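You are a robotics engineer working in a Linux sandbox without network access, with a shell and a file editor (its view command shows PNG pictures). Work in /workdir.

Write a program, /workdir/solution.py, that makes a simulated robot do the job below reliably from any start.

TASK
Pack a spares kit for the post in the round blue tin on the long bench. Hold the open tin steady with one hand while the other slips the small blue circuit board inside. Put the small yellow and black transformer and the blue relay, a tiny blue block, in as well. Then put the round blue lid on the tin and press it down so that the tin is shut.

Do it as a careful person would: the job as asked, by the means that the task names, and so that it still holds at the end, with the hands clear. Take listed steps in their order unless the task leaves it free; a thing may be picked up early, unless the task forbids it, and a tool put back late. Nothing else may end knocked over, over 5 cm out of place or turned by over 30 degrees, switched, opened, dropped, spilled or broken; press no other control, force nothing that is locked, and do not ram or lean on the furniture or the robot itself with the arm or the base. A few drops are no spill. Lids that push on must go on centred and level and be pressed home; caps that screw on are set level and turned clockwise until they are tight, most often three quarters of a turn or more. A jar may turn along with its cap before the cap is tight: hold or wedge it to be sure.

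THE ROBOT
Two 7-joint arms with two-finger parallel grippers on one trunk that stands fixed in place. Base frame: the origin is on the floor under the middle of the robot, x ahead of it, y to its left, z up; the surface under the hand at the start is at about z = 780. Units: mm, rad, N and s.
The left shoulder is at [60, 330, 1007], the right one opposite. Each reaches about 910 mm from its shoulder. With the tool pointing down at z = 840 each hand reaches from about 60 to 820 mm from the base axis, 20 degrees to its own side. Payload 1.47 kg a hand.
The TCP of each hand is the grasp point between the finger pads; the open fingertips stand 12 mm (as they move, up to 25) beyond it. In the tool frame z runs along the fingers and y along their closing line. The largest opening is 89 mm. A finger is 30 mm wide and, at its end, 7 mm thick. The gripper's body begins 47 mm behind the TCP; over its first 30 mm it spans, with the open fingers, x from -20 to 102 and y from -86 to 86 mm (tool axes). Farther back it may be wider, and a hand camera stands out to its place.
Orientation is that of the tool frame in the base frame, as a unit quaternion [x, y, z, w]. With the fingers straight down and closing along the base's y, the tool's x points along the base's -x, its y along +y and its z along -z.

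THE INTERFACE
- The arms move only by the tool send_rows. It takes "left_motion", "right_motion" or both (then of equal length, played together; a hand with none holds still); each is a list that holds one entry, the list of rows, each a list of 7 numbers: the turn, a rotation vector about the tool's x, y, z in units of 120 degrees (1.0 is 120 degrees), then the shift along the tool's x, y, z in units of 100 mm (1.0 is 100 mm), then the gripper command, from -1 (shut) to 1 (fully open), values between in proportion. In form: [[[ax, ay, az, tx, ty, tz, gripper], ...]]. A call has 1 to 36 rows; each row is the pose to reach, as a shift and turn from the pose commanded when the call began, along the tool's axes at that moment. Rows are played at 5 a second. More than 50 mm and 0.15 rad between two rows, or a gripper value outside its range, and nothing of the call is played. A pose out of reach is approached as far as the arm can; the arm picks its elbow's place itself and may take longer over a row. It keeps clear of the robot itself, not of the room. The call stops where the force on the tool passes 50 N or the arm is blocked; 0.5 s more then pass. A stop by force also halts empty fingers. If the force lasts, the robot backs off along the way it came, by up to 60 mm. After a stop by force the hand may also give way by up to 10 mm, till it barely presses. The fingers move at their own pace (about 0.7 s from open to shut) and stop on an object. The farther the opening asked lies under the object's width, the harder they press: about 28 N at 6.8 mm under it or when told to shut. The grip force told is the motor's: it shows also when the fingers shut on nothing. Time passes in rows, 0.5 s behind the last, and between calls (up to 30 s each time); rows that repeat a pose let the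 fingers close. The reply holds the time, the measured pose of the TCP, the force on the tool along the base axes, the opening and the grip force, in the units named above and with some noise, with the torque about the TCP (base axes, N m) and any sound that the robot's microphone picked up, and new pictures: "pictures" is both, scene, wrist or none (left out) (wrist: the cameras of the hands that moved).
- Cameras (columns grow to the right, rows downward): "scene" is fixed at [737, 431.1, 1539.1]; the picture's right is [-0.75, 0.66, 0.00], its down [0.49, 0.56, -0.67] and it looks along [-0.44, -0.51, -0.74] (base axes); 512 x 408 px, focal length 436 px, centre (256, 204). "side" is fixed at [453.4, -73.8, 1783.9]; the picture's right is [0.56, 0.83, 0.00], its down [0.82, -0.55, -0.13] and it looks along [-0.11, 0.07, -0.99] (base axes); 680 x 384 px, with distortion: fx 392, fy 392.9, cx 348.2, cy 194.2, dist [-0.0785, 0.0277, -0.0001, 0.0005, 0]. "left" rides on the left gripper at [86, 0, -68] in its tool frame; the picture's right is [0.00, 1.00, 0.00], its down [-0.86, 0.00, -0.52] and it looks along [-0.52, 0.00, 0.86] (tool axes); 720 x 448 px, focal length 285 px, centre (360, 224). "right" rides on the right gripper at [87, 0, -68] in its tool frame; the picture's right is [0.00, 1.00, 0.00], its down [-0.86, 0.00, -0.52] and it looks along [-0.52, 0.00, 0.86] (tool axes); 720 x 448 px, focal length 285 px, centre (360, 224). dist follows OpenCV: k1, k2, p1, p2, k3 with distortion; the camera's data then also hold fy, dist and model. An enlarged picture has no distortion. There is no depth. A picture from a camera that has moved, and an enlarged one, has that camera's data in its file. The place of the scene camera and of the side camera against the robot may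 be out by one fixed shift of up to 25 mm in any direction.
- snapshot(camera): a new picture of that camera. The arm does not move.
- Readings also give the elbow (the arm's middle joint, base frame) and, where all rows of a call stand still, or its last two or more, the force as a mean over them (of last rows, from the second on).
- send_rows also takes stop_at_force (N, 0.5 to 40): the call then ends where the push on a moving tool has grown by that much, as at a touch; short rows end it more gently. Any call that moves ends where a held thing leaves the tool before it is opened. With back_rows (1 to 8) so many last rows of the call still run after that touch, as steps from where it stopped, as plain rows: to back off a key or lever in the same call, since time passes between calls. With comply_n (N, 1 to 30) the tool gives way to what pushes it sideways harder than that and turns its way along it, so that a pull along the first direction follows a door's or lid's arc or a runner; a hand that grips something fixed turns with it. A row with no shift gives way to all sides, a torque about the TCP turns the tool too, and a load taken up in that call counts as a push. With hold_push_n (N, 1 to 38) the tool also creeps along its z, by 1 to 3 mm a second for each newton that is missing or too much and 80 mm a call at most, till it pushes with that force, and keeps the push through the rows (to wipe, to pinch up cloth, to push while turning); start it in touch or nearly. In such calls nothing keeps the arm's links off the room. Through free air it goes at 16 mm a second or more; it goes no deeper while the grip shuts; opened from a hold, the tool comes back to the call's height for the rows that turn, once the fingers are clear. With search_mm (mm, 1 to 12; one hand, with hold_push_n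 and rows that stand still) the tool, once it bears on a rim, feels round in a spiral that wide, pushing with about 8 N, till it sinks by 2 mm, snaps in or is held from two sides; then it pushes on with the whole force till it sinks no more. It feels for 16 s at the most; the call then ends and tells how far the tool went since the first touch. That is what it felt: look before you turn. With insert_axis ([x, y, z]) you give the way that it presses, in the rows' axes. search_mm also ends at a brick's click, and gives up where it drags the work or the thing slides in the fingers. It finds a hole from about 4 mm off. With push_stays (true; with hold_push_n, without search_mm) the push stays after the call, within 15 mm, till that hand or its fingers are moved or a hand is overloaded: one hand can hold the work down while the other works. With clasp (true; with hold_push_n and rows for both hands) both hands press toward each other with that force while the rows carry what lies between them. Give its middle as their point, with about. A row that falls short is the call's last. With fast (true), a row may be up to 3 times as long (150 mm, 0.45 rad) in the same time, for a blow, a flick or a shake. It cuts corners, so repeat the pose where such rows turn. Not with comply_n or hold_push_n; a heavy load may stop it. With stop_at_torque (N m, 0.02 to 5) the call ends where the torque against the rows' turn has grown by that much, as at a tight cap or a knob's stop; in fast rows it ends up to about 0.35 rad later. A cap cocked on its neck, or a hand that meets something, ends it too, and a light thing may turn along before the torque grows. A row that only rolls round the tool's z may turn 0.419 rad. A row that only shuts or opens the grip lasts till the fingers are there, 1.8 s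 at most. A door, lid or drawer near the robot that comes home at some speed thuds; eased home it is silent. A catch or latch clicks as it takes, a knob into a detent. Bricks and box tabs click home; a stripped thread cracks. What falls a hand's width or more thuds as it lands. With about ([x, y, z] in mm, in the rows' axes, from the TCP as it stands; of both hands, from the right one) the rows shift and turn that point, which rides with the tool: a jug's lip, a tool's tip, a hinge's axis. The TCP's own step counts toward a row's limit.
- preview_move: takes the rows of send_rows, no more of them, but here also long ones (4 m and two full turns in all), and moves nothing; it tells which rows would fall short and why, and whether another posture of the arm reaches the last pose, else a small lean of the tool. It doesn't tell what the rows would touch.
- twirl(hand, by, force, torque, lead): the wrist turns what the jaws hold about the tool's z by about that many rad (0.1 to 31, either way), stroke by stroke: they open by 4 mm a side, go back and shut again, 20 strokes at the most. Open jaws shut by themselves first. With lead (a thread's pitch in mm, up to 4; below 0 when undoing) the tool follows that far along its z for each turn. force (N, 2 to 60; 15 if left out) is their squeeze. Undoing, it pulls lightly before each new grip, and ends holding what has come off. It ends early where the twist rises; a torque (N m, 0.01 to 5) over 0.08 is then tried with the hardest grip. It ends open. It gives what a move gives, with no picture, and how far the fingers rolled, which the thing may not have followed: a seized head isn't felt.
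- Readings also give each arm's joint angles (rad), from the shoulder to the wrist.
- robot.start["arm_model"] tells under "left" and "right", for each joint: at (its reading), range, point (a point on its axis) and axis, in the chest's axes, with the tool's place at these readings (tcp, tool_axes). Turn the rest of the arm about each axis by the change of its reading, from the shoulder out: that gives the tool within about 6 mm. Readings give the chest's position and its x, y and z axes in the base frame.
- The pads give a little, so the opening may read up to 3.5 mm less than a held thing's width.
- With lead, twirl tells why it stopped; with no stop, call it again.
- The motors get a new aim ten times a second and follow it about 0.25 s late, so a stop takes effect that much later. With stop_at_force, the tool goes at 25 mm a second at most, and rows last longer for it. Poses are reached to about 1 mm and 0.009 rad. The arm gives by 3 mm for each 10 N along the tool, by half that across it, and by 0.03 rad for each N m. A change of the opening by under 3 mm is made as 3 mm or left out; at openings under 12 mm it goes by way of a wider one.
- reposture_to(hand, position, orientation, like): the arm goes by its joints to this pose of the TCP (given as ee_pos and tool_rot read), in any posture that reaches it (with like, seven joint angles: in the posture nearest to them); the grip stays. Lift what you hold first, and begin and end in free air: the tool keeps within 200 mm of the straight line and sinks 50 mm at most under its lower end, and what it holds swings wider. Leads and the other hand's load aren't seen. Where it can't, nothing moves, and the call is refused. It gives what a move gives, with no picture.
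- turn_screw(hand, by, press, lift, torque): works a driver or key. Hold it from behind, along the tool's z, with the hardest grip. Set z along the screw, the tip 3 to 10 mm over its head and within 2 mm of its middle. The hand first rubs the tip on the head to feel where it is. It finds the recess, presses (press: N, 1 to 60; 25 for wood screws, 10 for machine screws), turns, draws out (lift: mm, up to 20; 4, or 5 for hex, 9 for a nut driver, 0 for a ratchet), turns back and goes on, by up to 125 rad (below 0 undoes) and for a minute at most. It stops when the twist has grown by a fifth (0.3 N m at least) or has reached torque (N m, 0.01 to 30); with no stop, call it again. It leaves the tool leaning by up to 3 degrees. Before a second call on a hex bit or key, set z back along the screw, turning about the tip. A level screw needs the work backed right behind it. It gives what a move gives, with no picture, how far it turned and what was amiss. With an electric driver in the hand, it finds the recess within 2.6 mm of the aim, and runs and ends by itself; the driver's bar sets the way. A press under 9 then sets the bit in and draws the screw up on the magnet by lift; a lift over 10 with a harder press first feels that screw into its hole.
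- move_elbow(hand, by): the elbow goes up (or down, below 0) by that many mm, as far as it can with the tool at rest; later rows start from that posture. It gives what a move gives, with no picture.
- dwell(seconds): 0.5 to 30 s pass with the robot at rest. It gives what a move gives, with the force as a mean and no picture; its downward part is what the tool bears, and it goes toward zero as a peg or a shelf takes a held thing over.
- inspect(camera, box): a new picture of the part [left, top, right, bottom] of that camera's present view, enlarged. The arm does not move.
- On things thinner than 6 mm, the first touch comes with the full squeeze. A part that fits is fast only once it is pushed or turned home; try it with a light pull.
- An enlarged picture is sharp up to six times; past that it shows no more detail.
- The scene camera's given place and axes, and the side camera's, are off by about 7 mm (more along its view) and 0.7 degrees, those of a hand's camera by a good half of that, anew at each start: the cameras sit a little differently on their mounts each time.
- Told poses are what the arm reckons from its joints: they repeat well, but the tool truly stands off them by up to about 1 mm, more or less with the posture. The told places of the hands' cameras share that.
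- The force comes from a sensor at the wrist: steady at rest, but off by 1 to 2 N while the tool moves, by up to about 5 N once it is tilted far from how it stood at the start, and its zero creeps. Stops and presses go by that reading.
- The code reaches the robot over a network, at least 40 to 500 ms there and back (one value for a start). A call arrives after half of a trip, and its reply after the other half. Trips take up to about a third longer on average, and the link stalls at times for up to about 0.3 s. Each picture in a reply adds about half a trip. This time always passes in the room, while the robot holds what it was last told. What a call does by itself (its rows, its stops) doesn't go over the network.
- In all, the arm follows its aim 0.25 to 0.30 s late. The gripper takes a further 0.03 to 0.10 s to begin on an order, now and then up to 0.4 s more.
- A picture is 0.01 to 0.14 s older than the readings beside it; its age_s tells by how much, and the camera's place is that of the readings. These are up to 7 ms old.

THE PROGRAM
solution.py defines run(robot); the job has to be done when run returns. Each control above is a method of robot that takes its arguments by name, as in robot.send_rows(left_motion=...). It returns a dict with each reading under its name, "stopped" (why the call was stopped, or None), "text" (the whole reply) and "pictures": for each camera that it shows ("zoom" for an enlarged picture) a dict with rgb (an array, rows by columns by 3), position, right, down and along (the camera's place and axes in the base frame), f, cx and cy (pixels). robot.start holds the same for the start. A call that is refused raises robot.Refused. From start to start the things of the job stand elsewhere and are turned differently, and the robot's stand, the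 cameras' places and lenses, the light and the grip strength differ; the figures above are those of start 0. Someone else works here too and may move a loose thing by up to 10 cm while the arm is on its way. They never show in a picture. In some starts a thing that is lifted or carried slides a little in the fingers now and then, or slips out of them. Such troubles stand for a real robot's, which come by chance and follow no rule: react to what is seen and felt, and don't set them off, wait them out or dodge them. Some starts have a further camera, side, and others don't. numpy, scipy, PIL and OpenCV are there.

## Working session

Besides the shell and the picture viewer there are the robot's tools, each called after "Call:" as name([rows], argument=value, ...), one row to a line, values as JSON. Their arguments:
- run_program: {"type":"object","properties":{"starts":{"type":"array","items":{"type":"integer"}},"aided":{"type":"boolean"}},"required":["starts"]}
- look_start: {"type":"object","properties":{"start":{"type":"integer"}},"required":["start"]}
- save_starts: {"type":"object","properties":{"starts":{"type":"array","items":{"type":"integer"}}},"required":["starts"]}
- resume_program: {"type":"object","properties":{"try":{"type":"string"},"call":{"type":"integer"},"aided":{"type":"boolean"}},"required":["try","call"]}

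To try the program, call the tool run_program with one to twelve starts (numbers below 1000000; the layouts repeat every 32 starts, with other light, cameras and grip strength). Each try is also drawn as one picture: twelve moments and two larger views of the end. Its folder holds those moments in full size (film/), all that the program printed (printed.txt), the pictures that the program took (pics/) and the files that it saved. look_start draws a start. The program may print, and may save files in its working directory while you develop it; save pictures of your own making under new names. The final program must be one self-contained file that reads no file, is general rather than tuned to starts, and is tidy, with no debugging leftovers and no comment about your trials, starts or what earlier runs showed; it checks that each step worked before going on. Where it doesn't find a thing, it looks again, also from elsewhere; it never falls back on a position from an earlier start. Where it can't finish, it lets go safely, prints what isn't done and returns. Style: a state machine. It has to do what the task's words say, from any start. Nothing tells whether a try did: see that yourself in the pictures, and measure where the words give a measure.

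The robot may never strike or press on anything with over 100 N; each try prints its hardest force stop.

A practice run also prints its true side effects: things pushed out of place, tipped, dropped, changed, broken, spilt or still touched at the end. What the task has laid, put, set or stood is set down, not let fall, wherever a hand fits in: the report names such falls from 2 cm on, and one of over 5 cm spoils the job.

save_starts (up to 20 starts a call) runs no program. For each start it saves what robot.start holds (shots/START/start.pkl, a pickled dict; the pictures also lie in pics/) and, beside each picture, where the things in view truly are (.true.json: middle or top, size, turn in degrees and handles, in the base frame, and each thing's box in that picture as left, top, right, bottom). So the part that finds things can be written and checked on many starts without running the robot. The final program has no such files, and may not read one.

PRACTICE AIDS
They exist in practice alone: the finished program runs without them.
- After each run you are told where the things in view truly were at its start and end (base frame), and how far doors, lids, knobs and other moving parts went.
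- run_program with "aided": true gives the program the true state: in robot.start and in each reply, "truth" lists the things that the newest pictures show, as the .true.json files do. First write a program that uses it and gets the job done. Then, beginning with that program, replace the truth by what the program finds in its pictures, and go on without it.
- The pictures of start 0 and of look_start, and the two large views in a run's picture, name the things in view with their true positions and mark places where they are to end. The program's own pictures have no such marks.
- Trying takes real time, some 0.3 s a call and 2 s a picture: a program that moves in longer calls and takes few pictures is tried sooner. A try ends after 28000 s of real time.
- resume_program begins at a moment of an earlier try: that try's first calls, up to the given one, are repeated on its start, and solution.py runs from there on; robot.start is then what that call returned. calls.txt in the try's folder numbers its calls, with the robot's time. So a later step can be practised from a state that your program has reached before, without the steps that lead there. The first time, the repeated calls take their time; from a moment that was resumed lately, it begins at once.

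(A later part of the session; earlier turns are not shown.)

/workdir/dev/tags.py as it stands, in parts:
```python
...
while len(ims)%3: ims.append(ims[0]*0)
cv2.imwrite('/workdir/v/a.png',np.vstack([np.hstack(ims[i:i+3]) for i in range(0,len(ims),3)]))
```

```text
right go [ 330 -400 1100] [0. 0. 0.] -> [ 327.9 -400.1 1098. ] [-0.1  0.  -0.1] F [-0.1, 0.1, -0.2] T [-0.02, 0.01, 0.01] gap 88.9 0.0 t 70.0 None

start 28: the program ran to its end; ended at 79 s after 43 calls; force stops 0; side effects: none; picture: runs/009_start28/film.png
truly, at the start (base frame, mm): timing board middle [650.0, -50.0, 786.0], turned 180.0 degrees; biscuit tin middle [413.0, -88.0, 822.0], turned 135.0 degrees; transformer middle [683.0, -147.0, 795.0], turned 119.0 degrees; relay middle [661.0, 12.0, 790.0], turned 43.0 degrees; lid middle [450.0, 200.0, 797.0], turned 180.0 degrees; yellow pot middle [450.0, -290.0, 830.0], turned 180.0 degrees
truly, at the end (base frame, mm): timing board middle [650.0, -50.0, 786.0], turned 180.0 degrees; biscuit tin middle [413.0, -88.0, 822.0], turned 135.0 degrees; transformer middle [683.0, -147.0, 795.0], turned 119.0 degrees; relay middle [661.0, 12.0, 790.0], turned 43.0 degrees; yellow pot middle [450.0, -290.0, 830.0], turned 180.0 degrees; lid middle [450.0, 200.0, 797.0], turned 180.0 degrees; power board middle [590.0, -580.0, 813.0], turned -87.0 degrees
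49.9  -0.    0.1] F [-0.2, 0.0, 0.2] T [0.01, -0.03, 0.01] gap 88.9 0.1 t 23.1 None
left go [ 413.  -88. 1000.] [60.  0.  0.] -> [412.9 -88.1 999.4] [60.4 -0.3 -0.1] F [-0.1, 0.1, 0.1] T [-0.02, 0.0, 0.0] gap 88.9 0.0 t 27.4 None
left go [413. -88. 930.] [5. 0. 0.] -> [412.7 -86.6 929.8] [ 5.2 -0.3  0.4] F [-0.4, 0.3, 0.1] T [-0.03, -0.05, 0.01] gap 88.9 0.2 t 30.2 None
left go [594.7  47.1 925. ] [-28.   0.   0.] -> [595.4  46.7 926.3] [-27.9   0.2   0.1] F [-0.1, 0.5, -0.1] T [-0.07, -0.01, 0.0] gap 88.9 0.0 t 32.9 None
left go [661.  12. 910.] [43.  0.  0.] -> [660.7  11.  910.6] [43.1 -0.   0. ] F [-0.3, 0.1, 0.0] T [-0.03, -0.03, 0.0] gap 88.9 0.2 t 36.2 None
left go [450. 200. 925.] [-18.   0.   0.] -> [449.9 201.  924.4] [-18.9   0.5   0.1] F [-0.5, 0.2, -0.2] T [-0.03, -0.06, 0.0] gap 88.9 0.0 t 39.3 None
left go [ 330  400 1100] [0. 0. 0.] -> [ 330.3  399.3 1101.3] [ 0.6 -0.3 -0.2] F [-0.1, 0.1, 0.1] T [-0.02, -0.01, -0.01] gap 88.9 0.1 t 42.3 None
right go [ 580 -100 1080] [0. 0. 0.] -> [ 579.   -98.5 1079.4] [ 0.2 -0.  -0.3] F [0.3, -0.4, -0.1] T [0.06, 0.03, 0.01] gap 88.9 0.0 t 47.0 None
right go [ 413.  -88. 1000.] [144.   0.   0.] -> [413.2 -87.7 999.7] [ 1.446e+02  0.000e+00 -1.000e-01] F [0.3, 0.2, -0.1] T [-0.01, 0.03, 0.01] gap 88.9 0.1 t 52.2 None
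right go [ 413.  -88. 1000.] [34.  0.  0.] -> [ 412.7  -88.7 1000.7] [34.2  0.1 -0.1] F [0.4, 0.0, 0.1] T [0.0, 0.06, 0.01] gap 88.9 0.1 t 56.5 None
right go [ 413.  -88. 1000.] [-76.   0.   0.] -> [413.  -87.5 999.8] [-75.7  -0.1  -0.1] F [0.6, -0.3, -0.2] T [0.05, 0.08, 0.02] gap 88.9 0.0 t 60.8 None
right go [413. -88. 930.] [-21.   0.   0.] -> [413.2 -88.  930.3] [-20.4  -0.3   0.2] F [0.2, 0.0, -0.2] T [0.02, 0.02, 0.01] gap 88.9 0.0 t 63.6 None
right go [582.2 -82.2 925. ] [25.  0.  0.] -> [582.1 -82.2 924.9] [25.5  0.3 -0.4] F [-0.1, -0.1, -0.5] T [0.02, -0.01, 0.01] gap 88.9 0.0 t 66.5 None
right go [650. -50. 910.] [360.   0.   0.] -> [649.  -49.9 909.6] [ 0.1 -0.3 -0.2] F [0.4, -0.4, -0.1] T [0.05, 0.07, 0.01] gap 88.9 0.1 t 68.7 None
right go [ 611.  -168.1  925. ] [16.  0.  0.] -> [ 611.1 -168.7  925. ] [16.1  0.3  0.2] F [0.7, -0.3, -0.2] T [0.05, 0.08, 0.03] gap 88.9 0.0 t 70.9 None
right go [ 683. -147.  910.] [299.   0.   0.] -> [ 683.6 -146.   910.5] [-61.   -0.1  -0.1] F [0.4, 0.0, 0.0] T [-0.01, 0.04, 0.01] gap 88.9 0.0 t 74.3 None
right go [ 330 -400 1100] [0. 0. 0.] -> [ 330.6 -400.4 1099.8] [ 0.2  0.1 -0.2] F [0.3, -0.1, 0.1] T [0.01, 0.04, 0.01] gap 88.9 0.0 t 78.8 None

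start 29: the program ran to its end; ended at 68 s after 43 calls; force stops 0; side effects: none; picture: runs/009_start29/film.png
truly, at the start (base frame, mm): timing board middle [523.0, -290.0, 786.0], turned 2.0 degrees; biscuit tin middle [321.0, -150.0, 822.0], turned 84.0 degrees; transformer middle [579.0, 27.0, 795.0], turned -104.0 degrees; relay middle [480.0, -222.0, 790.0], turned -105.0 degrees; yellow pot middle [350.0, -340.0, 830.0], turned 180.0 degrees; lid middle [350.0, 150.0, 797.0], turned 180.0 degrees; power board middle [490.0, -630.0, 813.0], turned -87.0 degrees
truly, at the end (base frame, mm): timing board middle [523.0, -290.0, 786.0], turned 2.0 degrees; biscuit tin middle [321.0, -150.0, 822.0], turned 84.0 degrees; transformer middle [579.0, 27.0, 795.0], turned -104.0 degrees; relay middle [480.0, -222.0, 790.0], turned -105.0 degrees; yellow pot middle [350.0, -340.0, 830.0], turned 180.0 degrees; lid middle [350.0, 150.0, 797.0], turned 180.0 degrees; power board middle [490.0, -630.0, 813.0], turned -87.0 degrees
F [-0.2, -0.2, 0.0] T [0.03, -0.03, 0.0] gap 88.8 0.0 t 22.1 None
left go [ 321. -150. 1000.] [49.  0.  0.] -> [ 320.9 -149.9 1000.7] [48.7  0.2 -0.2] F [-0.2, -0.1, -0.2] T [0.01, -0.04, 0.0] gap 88.8 0.1 t 25.7 None
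left go [ 321. -150.  930.] [-6.  0.  0.] -> [ 321.3 -150.3  929.6] [-6.5 -0.2  0.2] F [0.3, -0.2, -0.1] T [0.03, 0.03, 0.0] gap 88.8 0.0 t 28.0 None
left go [514.2  64.8 925. ] [-30.   0.   0.] -> [513.5  65.3 925.1] [-30.3   0.1  -0.2] F [0.2, 0.1, 0.2] T [-0.02, 0.02, 0.01] gap 88.8 0.0 t 30.3 None
left go [579.  27. 910.] [-104.    0.    0.] -> [579.5  27.4 910.4] [-1.041e+02  1.000e-01  2.000e-01] F [-0.1, -0.1, -0.3] T [0.01, -0.01, 0.01] gap 88.8 0.0 t 33.0 None
left go [350. 150. 925.] [-32.   0.   0.] -> [348.5 148.5 925.1] [-31.4  -0.3   0.3] F [-0.2, -0.1, 0.2] T [0.0, -0.02, 0.0] gap 88.8 0.1 t 35.7 None
left go [ 330  400 1100] [0. 0. 0.] -> [ 330.3  401.2 1099.5] [-0.1  0.1 -0.5] F [-0.1, -0.2, 0.5] T [0.02, -0.01, 0.0] gap 88.8 0.0 t 38.0 None
right go [ 580 -100 1080] [0. 0. 0.] -> [ 580.8 -101.  1078.9] [-0.2 -0.3  0.1] F [0.2, -0.3, 0.0] T [0.03, 0.03, 0.01] gap 88.8 0.1 t 42.3 None
right go [ 321. -150. 1000.] [145.   0.   0.] -> [ 321.3 -150.3  999.4] [144.5  -0.3  -0.3] F [0.1, 0.4, -0.2] T [-0.06, 0.02, 0.0] gap 88.8 0.1 t 47.0 None
right go [ 321. -150. 1000.] [35.  0.  0.] -> [ 321.3 -150.4  999.7] [34.8 -0.3 -0.2] F [0.1, 0.3, 0.1] T [-0.05, 0.02, 0.0] gap 88.8 0.2 t 51.5 None
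right go [ 321. -150. 1000.] [-75.   0.   0.] -> [ 320.1 -150.  1000.1] [-75.6   0.    0.2] F [0.3, 0.2, 0.2] T [-0.03, 0.06, 0.0] gap 88.8 0.1 t 55.2 None
right go [ 321. -150.  930.] [-20.   0.   0.] -> [ 320.8 -150.   929.9] [-20.3  -0.1   0.1] F [-0.2, 0.4, -0.1] T [-0.04, -0.02, 0.0] gap 88.8 0.1 t 57.6 None
right go [ 448.3 -296.5  925. ] [5. 0. 0.] -> [ 448.5 -296.6  925.1] [ 5.2 -0.5  0.1] F [-0.2, 0.3, 0.1] T [-0.06, -0.03, 0.0] gap 88.8 0.0 t 59.5 None
right go [ 523. -290.  910.] [2. 0. 0.] -> [ 523.7 -290.5  910.7] [1.7 0.2 0.1] F [0.3, -0.1, 0.4] T [0.01, 0.03, 0.0] gap 88.8 0.1 t 60.6 None
right go [ 407.4 -240.7  925. ] [14.  0.  0.] -> [ 406.4 -240.5  924. ] [14.3  0.1 -0.4] F [-0.2, 0.2, 0.1] T [-0.02, -0.03, 0.01] gap 88.8 0.1 t 62.2 None
right go [ 480. -222.  910.] [75.  0.  0.] -> [ 480.8 -221.8  910.5] [75.5  0.2  0. ] F [-0.3, -0.1, 0.1] T [0.0, -0.04, 0.01] gap 88.8 0.0 t 64.7 None
right go [ 330 -400 1100] [0. 0. 0.] -> [ 328.3 -399.  1100.6] [-0.3  0.  -0.2] F [0.4, 0.0, 0.0] T [0.0, 0.07, 0.0] gap 88.8 0.0 t 67.6 None
```

```bash
cd /workdir; ls runs; du -sh runs; df -h /workdir | tail -1
```

```text
003_start0
004_start0
005_start0
006_start0
007_start0
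008_start0
009_start1
009_start10
009_start13
009_start2
009_start23
009_start24
009_start28
009_start29
009_start3
009_start6
009_start7
009_start8
483M	runs
/dev/vda        252G  2.1G   80G   3% /
```

```bash
cd /workdir; cat > dev/data.py <<'E'
import pickle,glob,numpy as np,cv2
def load(s,run='009'): return pickle.load(open(f'/workdir/runs/{run}_start{s}/log.pkl','rb'))
S=[1,2,3,6,7,8,10,13,23,24,28,29]
def sheet(ims,n=3,w=600,name='/workdir/v/a.png'):
    ims=[cv2.resize(i,(w,int(w*i.shape[0]/i.shape[1])),interpolation=cv2.INTER_AREA) for i in ims]
    H=max(i.shape[0] for i in ims); ims=[np.pad(i,((0,H-i.shape[0]),(0,0),(0,0))) for i in ims]
    while len(ims)%n: ims.append(ims[0]*0)
    cv2.imwrite(name,np.vstack([np.hstack(ims[i:i+n]) for i in range(0,len(ims),n)])[:,:,::-1])
def label(im,t): return cv2.putText(np.ascontiguousarray(im).copy(),t,(5,20),0,.7,(255,0,0),2)
E
cd dev; python3 - <<'E'
from data import *
ims=[]
for s,h,tags in((3,'left',('B','cal0','cal2')),(24,'right',('cal0','cal1','cal3')),(28,'left',('nadir relay','cal1','nadir lid'))):
    for l in load(s):
        if l['cam']==h and l['tag'] in tags: ims.append(label(l['pic']['rgb'],f"{s} {h} {l['tag']}"))
sheet(ims)
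E
```

```text
(no output)
```

View /workdir/v/a.png

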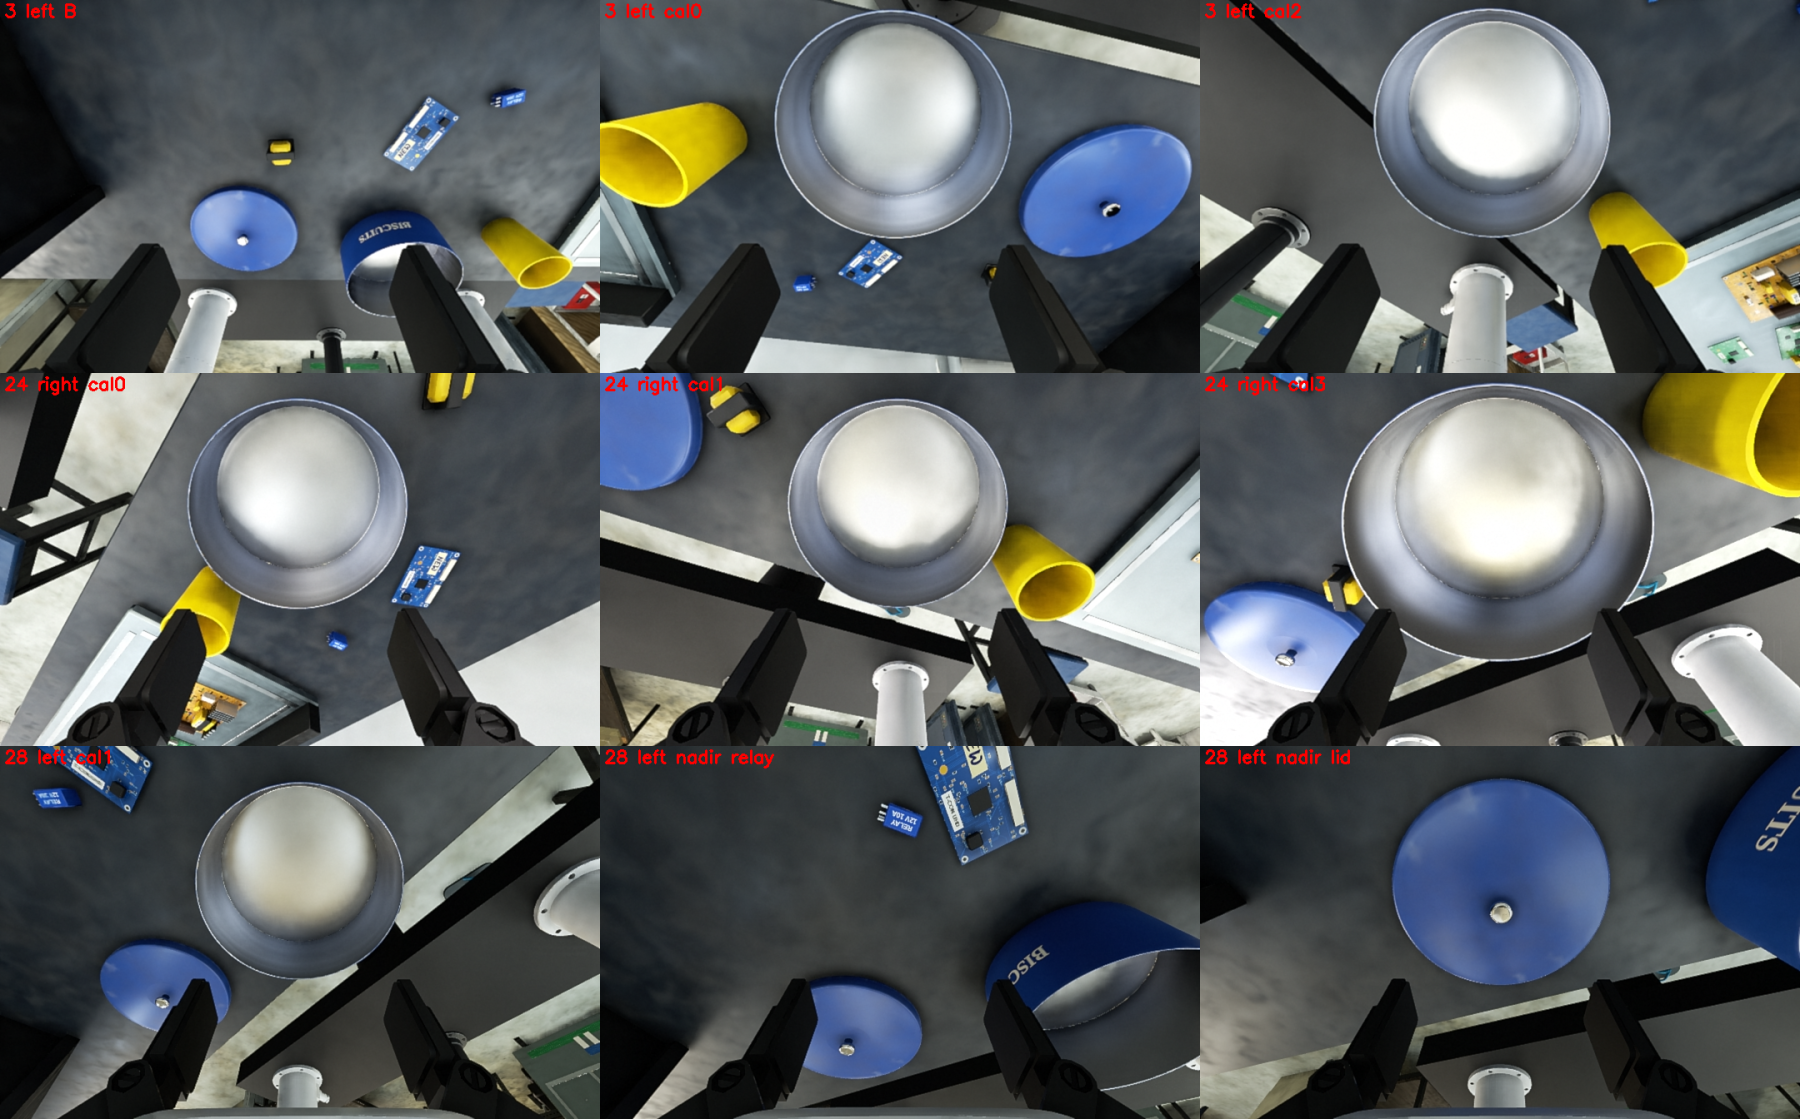

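```bash
cd /workdir; mkdir -p src; cat > src/a_head.py <<'E'
"""Pack a spares kit into the round blue tin and shut it.

A state machine drives the job: survey the bench, calibrate both hand cameras on
the tin's rim, then for each part look, pick and set down (the board with the
other hand holding the tin's wall), check the contents, hook the lid on and
press it home.  Units are mm, rad and N, in the robot's base frame.
"""
from dataclasses import dataclass, field

import cv2
import numpy as np
from scipy.ndimage import gaussian_filter1d, map_coordinates
from scipy.optimize import least_squares
from scipy.signal import fftconvolve
from scipy.spatial.transform import Rotation

# ---------------------------------------------------------------- dimensions

BENCH = 780.0
TIN_RADIUS, TIN_INNER, RIM, TIN_FLOOR = 98.0, 93.0, BENCH + 85.0, BENCH + 4.0
RIM_LINE = 97.5                 # radius of the bright line on top of the wall
LID_RADIUS, LID_EDGE, LID_TOP, KNOB_TOP = 101.0, 13.0, 19.0, 34.0
KNOB_WIDTH = 22.0
LID_SEAT = RIM - 14.5           # height of the skirt's lower edge on the shut tin
POT_RADIUS, POT_HEIGHT = 38.0, 100.0
PART_SIZE = {"board": (100.0, 60.0, 12.0), "transformer": (42.0, 34.0, 30.0),
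             "relay": (33.0, 16.0, 20.0)}

SHOULDER = {"left": np.array([60.0, 330.0, 1007.0]), "right": np.array([60.0, -330.0, 1007.0])}
SIDE = {"left": 1.0, "right": -1.0}
OTHER = {"left": "right", "right": "left"}
OPEN = 89.0
UP = np.array([0.0, 0.0, 1.0])


# ------------------------------------------------------------------ geometry

def wrap(angle):
    return (angle + np.pi) % (2 * np.pi) - np.pi


def heading(angle):
    return np.array([np.cos(angle), np.sin(angle)])


def at(xy, z):
    return np.array([xy[0], xy[1], z], float)


def turn(rotvec):
    return Rotation.from_rotvec(rotvec).as_matrix()


def tool_axes(yaw, pitch=0.0, roll=0.0):
    """Tool frame that points down with its camera side toward `yaw`; pitch lifts the camera."""
    return Rotation.from_euler("ZYX", [yaw, -pitch, roll]).as_matrix() @ np.diag([1.0, -1.0, -1.0])


def tool_angles(axes):
    yaw, pitch, roll = Rotation.from_matrix(axes @ np.diag([1.0, -1.0, -1.0])).as_euler("ZYX")
    return np.array([yaw, -pitch, roll])


def azimuth(side, point):
    """Direction from a shoulder to a point; the wrist's roll is centred on it."""
    return float(np.arctan2(point[1] - SHOULDER[side][1], point[0] - SHOULDER[side][0]))


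def tip_length(gap):
    """How far the fingertips stand beyond the TCP at this opening."""
    return float(np.sqrt(55.0 ** 2 - (gap / 2 - 9.0) ** 2) - 30.0)


def hand_boxes(gap):
    """The hand as boxes (x, y, z ranges) in the tool frame: fingers and links, then the rest."""
    half, tip = gap / 2, tip_length(gap)
    fingers = [((-15, 15), (half, half + 7), (tip - 8, tip)),
               ((-16, 16), (half, half + 13), (tip - 45, tip - 8)),
               ((-13, 13), (half, half + 30), (tip - 58, tip - 45)),
               ((-13, 13), (half, half + 44), (tip - 90, tip - 58))]
    fingers += [(x, (-y[1], -y[0]), z) for x, y, z in fingers]
    body = [((-27, 27), (-52, 52), (-90, -46)), ((-38, 38), (-54, 54), (-200, -90)),
            ((-57, -30), (-16, 16), (-126, -78)), ((76, 108), (-18, 18), (-102, -63)),
            ((38, 80), (-8, 8), (-130, -88))]
    return fingers, body


def box_corners(box):
    return np.array([[x, y, z] for x in box[0] for y in box[1] for z in box[2]], float)

E
cat > src/b_view.py <<'E'

# -------------------------------------------------------------------- vision

class View:
    """One picture of a hand camera, with that camera's mount correction applied."""

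    def __init__(self, picture, mount, tool_position, tool_rotation, gap):
        self.rgb = np.asarray(picture["rgb"], np.float32)
        self.f, self.centre = float(picture["f"]), np.array([picture["cx"], picture["cy"]]) - 0.5
        if picture.get("dist") is not None:
            lens = np.array([[self.f, 0, self.centre[0]], [0, picture.get("fy", self.f), self.centre[1]], [0, 0, 1]])
            plain = np.array([[self.f, 0, self.centre[0]], [0, self.f, self.centre[1]], [0, 0, 1]])
            self.rgb = cv2.undistort(self.rgb, lens, np.asarray(picture["dist"], float), None, plain)
        self.told_position = np.asarray(picture["position"], float)
        self.told_axes = np.column_stack([picture["right"], picture["down"], picture["along"]])
        self.tool_position, self.tool_rotation = tool_position, tool_rotation
        self.correct(mount)
        self.clear = self._clear_of_fingers(gap, 7.0 if not np.any(mount) else 2.5)
        self.blue, self.yellow, self.light = self._colours()

    def correct(self, mount):
        self.position = self.told_position + self.told_axes @ mount[:3]
        self.axes = self.told_axes @ turn(mount[3:])

    def project(self, points):
        local = (np.asarray(points) - self.position) @ self.axes
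        depth = np.maximum(local[..., 2:], 1e-3)
        return local[..., :2] / depth * self.f + self.centre

    def rays(self, pixels):
        flat = (np.asarray(pixels, float) - self.centre) / self.f
        return np.concatenate([flat, np.ones(flat.shape[:-1] + (1,))], -1) @ self.axes.T

    def on_plane(self, pixels, z):
        """Where the rays through these pixels meet a level plane, as x and y."""
        rays = self.rays(pixels)
        return self.position[:2] + rays[..., :2] * (z - self.position[2]) / np.minimum(rays[..., 2:], -1e-3)

    def sample(self, image, pixels):
        return map_coordinates(image, [pixels[..., 1], pixels[..., 0]], order=1, cval=0.0)

    def sees(self, points):
        return self.sample(self.clear, self.project(points)) > 0.99

    def plan(self, images, z, corner, shape, step):
        """The images as seen from straight above on a level plane; rows run along x."""
        x, y = np.meshgrid(corner[0] + step * np.arange(shape[0]), corner[1] + step * np.arange(shape[1]),
                           indexing="ij")
        pixels = np.clip(self.project(np.stack([x, y, np.full_like(x, z)], -1)), -10, 2000).astype(np.float32)
        return [cv2.remap(image, pixels[..., 0], pixels[..., 1], cv2.INTER_LINEAR) for image in images]

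    def _clear_of_fingers(self, gap, margin):
        clear = np.ones(self.rgb.shape[:2], np.float32)
        for box in hand_boxes(gap)[0] + [((-27, 27), (-52, 52), (-60, -46))]:
            corners = box_corners([(low - margin, high + margin) for low, high in box])
            pixels = np.clip(self.project(corners @ self.tool_rotation.T + self.tool_position), -3000, 3000)
            cv2.fillConvexPoly(clear, cv2.convexHull(pixels.astype(np.int32)), 0.0)
        clear[[0, 1, -2, -1], :] = 0.0
        clear[:, [0, 1, -2, -1]] = 0.0
        return clear

    def _colours(self):
        """Blueness, yellowness and brightness, against the greys that fill most of the picture."""
        smooth = cv2.GaussianBlur(self.rgb, (0, 0), 0.7)
        pixels = smooth[::4, ::4][self.clear[::4, ::4] > 0]
        greys = pixels[(np.ptp(pixels, axis=1) < 0.42 * pixels.max(1)) & (pixels.max(1) > 25) & (pixels.max(1) < 240)]
        cast = np.median(greys / greys.mean(1, keepdims=True), 0) if len(greys) > 200 else np.ones(3)
        red, green, blue = np.moveaxis(smooth / np.clip(cast, 0.85, 1.15).astype(np.float32), -1, 0)
        return ((blue - red) / (blue + red + 25), (np.minimum(red, green) - blue) / (green + blue + 40),
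                self.rgb.mean(-1))


@dataclass
class Circle:
    xy: np.ndarray
    radius: float
    support: float              # the share of the whole outline that was seen and fits
    pixels: np.ndarray


SEARCH_CORNER, SEARCH_SHAPE, SEARCH_STEP = (30.0, -660.0), (300, 440), 3.0


def disc(radius, step):
    span = np.arange(-int(radius / step) - 2, int(radius / step) + 3) * step
    return np.meshgrid(span, span, indexing="ij")


def best_cell(score):
    cell = np.unravel_index(np.argmax(score), score.shape)
    return np.array(SEARCH_CORNER) + SEARCH_STEP * np.array(cell), float(score[cell])


def outline_peaks(view, outline, reach, response):
    """For each point of a closed outline in the picture, the strongest response across it."""
    tangent = np.roll(outline, -1, 0) - np.roll(outline, 1, 0)
    tangent /= np.linalg.norm(tangent, axis=1, keepdims=True) + 1e-9
    normal = tangent[:, ::-1] * [1, -1]
    normal *= np.sign(np.median(np.sum(normal * (outline - np.median(outline, 0)), 1)))
    offsets = np.arange(-reach - 4, reach + 4.01, 0.25)
    lines = outline[:, None] + offsets[None, :, None] * normal[:, None]
    strength = response([lines + shift * tangent[:, None] for shift in (-1.5, -0.5, 0.5, 1.5)])[:, 16:-16]
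    peak = np.argmax(strength, 1)
    index = np.arange(len(outline))
    found = lines[index, peak + 16]
    usable = (peak > 0) & (peak < strength.shape[1] - 1) & (view.sample(view.clear, found) > 0.99)
    return found, strength[index, peak] * usable


def ring(xy, radius, z, count=180):
    angles = np.linspace(0, 2 * np.pi, count, endpoint=False)
    return np.column_stack([xy[0] + radius * np.cos(angles), xy[1] + radius * np.sin(angles), np.full(count, z)])


def consensus_circle(points, radius, slack, tolerance):
    """The circle of about this radius that most of the points lie on."""
    trios = points[np.random.default_rng(0).integers(len(points), size=(300, 3))]
    matrix = np.concatenate([2 * trios, np.ones((len(trios), 3, 1))], -1)
    keep = np.abs(np.linalg.det(matrix)) > 1000
    solved = np.linalg.solve(matrix[keep], np.sum(trios[keep] ** 2, -1)[..., None])[..., 0]
    radii = np.sqrt(np.maximum(solved[:, 2] + np.sum(solved[:, :2] ** 2, 1), 0))
    misses = np.abs(np.linalg.norm(points - solved[:, None, :2], axis=-1) - radii[:, None])
    votes = np.sum(misses < tolerance, 1) * (np.abs(radii - radius) < slack)
    if not len(votes) or votes.max() < 20:
        return None
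    best = np.argmax(votes)
    return np.array([*solved[best, :2], radii[best]])


def trace_rim(view, guess):
    """Fit the thin bright line on top of the tin's wall, starting from a rough centre."""
    def ridge(lines):
        level = gaussian_filter1d(np.mean([view.sample(view.light, line) for line in lines], 0), 1.5, axis=1)
        inner, outer = np.roll(level, 10, 1), np.roll(level, -10, 1)
        return np.where(level > np.maximum(inner, outer), level - (inner + outer) / 2, 0.0)

    scale = (view.position[2] - RIM) / view.f
    circle = np.array([*guess, RIM_LINE])
    for reach in (round(9 / scale), 2.5):
        pixels, strength = outline_peaks(view, view.project(ring(circle, circle[2], RIM)), reach, ridge)
        pixels = pixels[strength > 10]
        if len(pixels) < 30:
            return None
        points = view.on_plane(pixels, RIM)
        circle = consensus_circle(points, RIM_LINE, 9.0, 1.2 * scale)
        if circle is None:
            return None
        fit = least_squares(lambda c: np.linalg.norm(points - c[:2], axis=1) - c[2], circle,
                            loss="cauchy", f_scale=0.5 * scale)
        circle, good = fit.x, np.abs(fit.fun) < 1.2 * scale
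    return Circle(circle[:2], circle[2], good.sum() / 180, pixels[good])


def find_tin(view):
    """The open tin: a ring of the rim's size at the rim's height whose inside is not blue."""
    smooth = cv2.GaussianBlur(view.light, (0, 0), 0.8)
    ridges = np.clip((smooth - cv2.medianBlur(smooth, 5)) / 6, 0, 1) * view.clear
    light, ridges, blue, clear = view.plan([smooth, cv2.dilate(ridges, np.ones((2, 2))), view.blue, view.clear],
                                           RIM, SEARCH_CORNER, SEARCH_SHAPE, SEARCH_STEP)
    slope = cv2.Sobel(light, cv2.CV_32F, 0, 1) + 1j * cv2.Sobel(light, cv2.CV_32F, 1, 0)
    edges = slope ** 2 / (np.abs(slope) ** 2 + 40 ** 2) * cv2.erode(clear, np.ones((3, 3)))
    x, y = disc(RIM_LINE + 6, SEARCH_STEP)
    band = np.exp(-0.5 * ((np.hypot(x, y) - RIM_LINE) / 2.5) ** 2)
    band /= band.sum()
    inside = np.hypot(x, y) < RIM_LINE - 8
    score = (fftconvolve(edges, band * np.exp(-2j * np.arctan2(y, x)), "same").real + fftconvolve(ridges, band, "same")
             - fftconvolve((blue > 0.25) * 1.0, inside / inside.sum(), "same"))
    circle = trace_rim(view, best_cell(score)[0])
    return circle if circle and circle.support > 0.3 else None


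def blue_edge(view):
    def response(lines):
        level = np.mean([view.sample(view.blue, line) for line in lines], 0)
        return -gaussian_filter1d(level, 3.0, axis=1, order=1) * 4
    return response


def lid_miss(view, pixels, centre, axis):
    """How far outside the lid's skirt the rays through these pixels pass."""
    rays, start = view.rays(pixels), view.position - centre
    rise, height = rays @ axis, start @ axis
    across, offset = rays - rise[:, None] * axis, start - height * axis
    nearest = -(across @ offset) / np.maximum(np.sum(across ** 2, 1), 1e-9)
    nearest = np.clip(nearest, (LID_EDGE - height) / rise, -height / rise)
    return np.linalg.norm(offset + nearest[:, None] * across, axis=1) - LID_RADIUS


def lid_outline(view, centre, axis):
    """The lid's silhouette in the picture: the skirt's lower edge near by, its shoulder elsewhere."""
    frame = Rotation.align_vectors([axis], [UP])[0].as_matrix()
    spokes = ring((0, 0), 1.0, 0.0) @ frame.T
    facing = spokes @ (view.position - centre) > LID_RADIUS
    return view.project(centre + LID_RADIUS * spokes + np.where(facing, 0.0, LID_EDGE)[:, None] * axis)


def trace_lid(view, centre, free):
    """Fit the lid's outline.  It lies level at the given height, or is `free` to sit any way.

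    Returns the middle of the skirt's lower edge, the lid's axis and the share of the outline that fits.
    """
    def unpack(p):
        return (centre + p[:3], turn([p[3] / LID_RADIUS, p[4] / LID_RADIUS, 0]) @ UP) if free \
            else (centre + at(p, 0), UP)

    scale = (view.position[2] - centre[2] - LID_EDGE) / view.f
    state = np.zeros(5 if free else 2)
    for reach, softness in ((round(14 / scale), 3.0), (round(5 / scale), 1.0), (3.0, 0.6)):
        pixels, strength = outline_peaks(view, lid_outline(view, *unpack(state)), reach, blue_edge(view))
        pixels = pixels[strength > 0.02]
        if len(pixels) < 30:
            return None
        fit = least_squares(lambda p: np.append(lid_miss(view, pixels, *unpack(p)), 0.02 * p), state,
                            loss="cauchy", f_scale=softness * max(scale, 0.6))
        state = fit.x
    return *unpack(state), np.sum(np.abs(fit.fun[:len(pixels)]) < 2.0 * max(scale, 0.6)) / 180


def find_lid(view, foot=BENCH):
    """The lid lying level with its skirt at this height: a blue disc with little blue round it."""
    blue, clear = view.plan([np.clip((view.blue - 0.06) / 0.1, 0, 1), view.clear], foot + LID_EDGE / 2,
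                            SEARCH_CORNER, SEARCH_SHAPE, SEARCH_STEP)
    x, y = disc(LID_RADIUS + 25, SEARCH_STEP)
    inside, around = np.hypot(x, y) < LID_RADIUS, np.abs(np.hypot(x, y) - LID_RADIUS - 14) < 10
    score = (fftconvolve((2 * blue - 1) * clear, inside / inside.sum(), "same")
             - fftconvolve(blue * clear, around / around.sum(), "same"))
    xy, fill = best_cell(score)
    traced = trace_lid(view, at(xy, foot), False) if fill > 0.4 else None
    return Circle(traced[0][:2], LID_RADIUS, traced[2], None) if traced and traced[2] > 0.35 else None


def solve_mount(views, rims):
    """The camera's shift and turn on its mount that make all these views of the rim agree."""
    spread = np.array([6.0, 6.0, 6.0, 0.01, 0.01, 0.01])

    def misses(p):
        out = [0.3 * p[:6]]
        for view, rim in zip(views, rims):
            view.correct(p[:6] * spread)
            radial = np.linalg.norm(view.on_plane(rim.pixels, RIM) - p[6:], axis=1) - RIM_LINE
            out.append(radial * 0.15)
        return np.concatenate(out)

    fit = least_squares(misses, [0] * 6 + list(np.mean([rim.xy for rim in rims], 0)))
    mount = fit.x[:6] * spread
    return mount, fit.x[6:], float(np.sqrt(np.mean(misses(fit.x)[6:] ** 2)) / 0.15)

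E
cat > dev/off.py <<'E'
import sys,glob,json; sys.path.insert(0,'/workdir/dev')
from data import *
import time
exec(''.join(open(f).read() for f in sorted(glob.glob('/workdir/src/[a-c]_*.py'))))
np.set_printoptions(precision=1,suppress=True,linewidth=200)
def mk(l,mount=np.zeros(6)):
    h=l['cam'];st=l['st']
    return View(l['pic'],mount,np.array(st[h+'_ee_pos']),Rotation.from_quat(st[h+'_tool_rot']).as_matrix(),st[h+'_finger_gap'])
def truth(l,n):
    t=[t for t in l['st'].get('truth',[]) if t['name']==n and t['centre'][2]!=806]
    return t[0] if t else None
E
cat > dev/t1.py <<'E'
from off import *
M={}
for s in S:
    L=load(s)
    for h in('left','right'):
        ls=[l for l in L if l['cam']==h and l['tag'] in('cal0','cal1','cal2','cal3')]
        vs=[mk(l) for l in ls]; t0=time.time(); rs=[find_tin(v) for v in vs]; dt=time.time()-t0
        m,xy,rms=solve_mount(vs,rs); M[s,h]=m
        print(s,h,'sup',[round(float(r.support),2) for r in rs],'mount',m[:3],np.degrees(m[3:]),'err',xy-truth(ls[-1],'biscuit tin')['centre'][:2],'rms %.2f'%rms,'r',np.array([trace_rim(v,xy).radius for v in vs]),end=' ')
        for l in L:
            if l['cam']==h and l['tag']=='nadir lid':
                c=find_lid(mk(l,m)); print('lid',c.xy-truth(l,'lid')['centre'][:2],'%.2f'%c.support,end='')
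        print()
pickle.dump(M,open('/workdir/dev/mounts.pkl','wb')); print(dt/4)
E
cd dev; python3 t1.py
```

```text
1 left sup [1.0, 0.94, 0.95, 0.77] mount [ 0.6  2.9 -1.8] [-0.3  0.1  0.1] err [-0.8 -0.7] rms 0.24 r [97.3 97.6 97.4 97.7] lid [-1.9 -1.9] 0.79
1 right sup [0.99, 0.97, 0.96, 0.76] mount [-1.6  1.6 -8.7] [ 0.  -0.1 -0. ] err [-0.1  0.1] rms 0.23 r [97.3 97.5 97.5 97.7] 
2 left sup [0.98, 1.0, 1.0, 0.77] mount [-0.9  1.  -6.7] [0.1 0.1 0.1] err [0.9 0.1] rms 0.18 r [97.5 97.5 97.5 97.5] lid [ 0.3 -0.2] 0.67
2 right sup [1.0, 0.98, 1.0, 0.67] mount [-2.1 -0.6 -0.4] [ 0.6 -0.1 -0. ] err [-0.5  1.3] rms 0.19 r [97.6 97.5 97.5 97.4] 
3 left sup [0.99, 0.98, 0.82, 0.38] mount [ 6.4 -0.4 16.2] [ 0.3  0.  -0.1] err [0.2 0.8] rms 0.15 r [97.5 97.5 97.5 97.6] lid [0.1 0.9] 0.61
3 right sup [0.99, 1.0, 1.0, 0.64] mount [ 1.5 -2.3  0.3] [-0.7 -0.3 -0.2] err [-1.  -0.4] rms 0.23 r [97.5 97.4 97.4 97.7] 
6 left sup [0.98, 0.91, 0.97, 0.77] mount [ 0.4  5.  -2.6] [ 0. -0. -0.] err [-1.1  1.5] rms 0.20 r [97.5 97.5 97.4 97.6] lid [-1.5  1.2] 0.71
6 right sup [0.94, 0.99, 0.89, 0.65] mount [ 2.7 -1.4 -1.9] [ 0.4 -0.1 -0.1] err [-0.7 -0.6] rms 0.24 r [97.5 97.4 97.6 97.5] 
7 left sup [1.0, 0.86, 0.97, 0.77] mount [-5.   3.6 -0.7] [-0.2 -0.1  0.1] err [0.8 0.6] rms 0.28 r [97.4 97.3 97.5 97.6] lid [-0.3  0.5] 0.99
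7 right sup [0.99, 0.89, 0.82, 0.74] mount [-1.1  1.7 -9.4] [-0.2 -0.   0. ] err [-1.3  0.2] rms 0.24 r [97.4 97.6 97.3 97.6] 
8 left sup [1.0, 1.0, 1.0, 0.73] mount [1.1 0.5 3.3] [-0.2  0.2  0.1] err [-0.6  0.3] rms 0.17 r [97.5 97.4 97.5 97.6] lid [-2.9  0.2] 0.72
8 right sup [1.0, 1.0, 1.0, 0.66] mount [2.1 3.3 7.6] [-0.2 -0.  -0. ] err [ 0.4 -1.4] rms 0.18 r [97.5 97.4 97.5 97.6] 
10 left sup [1.0, 1.0, 0.98, 0.76] mount [-2.6  0.8  1.1] [ 0.1 -0.  -0. ] err [ 0.1 -0.1] rms 0.23 r [97.6 97.5 97.4 97.5] lid [-0.5 -0.7] 0.84
10 right sup [1.0, 0.98, 1.0, 0.76] mount [1.1 1.  1.5] [-0.1 -0.  -0.1] err [1.1 1.9] rms 0.21 r [97.4 97.4 97.6 97.6] 
13 left sup [1.0, 0.93, 0.94, 0.76] mount [-2.3  1.8  3.4] [0.3 0.4 0.3] err [-15.  -6.] rms 0.36 r [97.5 97.2 97.3 97.9] lid [-1.8  0.7] 0.81
13 right sup [1.0, 1.0, 1.0, 0.74] mount [ 0.5 -1.2 -5.4] [0.5 0.2 0.1] err [-0.9 -0.9] rms 0.21 r [97.4 97.5 97.6 97.5] 
23 left sup [1.0, 0.9, 0.84, 0.76] mount [5.4 3.6 0.6] [0.  0.2 0. ] err [-0.8 -0.2] rms 0.22 r [97.5 97.6 97.5 97.5] lid [-1.1 -1. ] 0.78
23 right sup [0.99, 0.89, 0.91, 0.76] mount [ 0.7  2.6 -3.6] [ 0.1 -0.1 -0.1] err [ 0.2 -0.4] rms 0.20 r [97.6 97.4 97.5 97.5] 
24 left sup [1.0, 0.96, 0.86, 0.75] mount [ 1.6 -0.3 -2.9] [ 0.1 -0.  -0. ] err [ 0.2 -2.7] rms 0.22 r [97.4 97.4 97.7 97.6] lid [ 0.5 -2.8] 0.78
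24 right sup [1.0, 0.88, 1.0, 0.71] mount [ 1.9 -0.5  1.7] [ 0.2 -0.2 -0.1] err [0.8 0.3] rms 0.18 r [97.5 97.5 97.4 97.6] 
28 left sup [1.0, 0.89, 0.94, 0.74] mount [-1.5 -1.2 -9.9] [0.2 0.3 0.2] err [-1.1 -0.4] rms 0.26 r [97.5 97.5 97.6 97.3] lid [-1.2 -0.9] 0.77
28 right sup [1.0, 0.9, 0.96, 0.74] mount [ 1.3  0.9 -1.3] [ 0.3  0.  -0. ] err [-0.  -1.7] rms 0.21 r [97.5 97.5 97.4 97.5] 
29 left sup [1.0, 1.0, 0.96, 0.66] mount [ 0.6  1.2 -4.6] [ 0.3 -0.1 -0.1] err [-1.4  0.9] rms 0.21 r [97.5 97.5 97.4 97.7] lid [-1.5  0.6] 0.83
29 right sup [1.0, 1.0, 1.0, 0.77] mount [ 2.8  0.9 -6.7] [-0.4  0.1 -0. ] err [-0.3 -0.8] rms 0.22 r [97.5 97.3 97.6 97.6] 
0.02744889259338379
```

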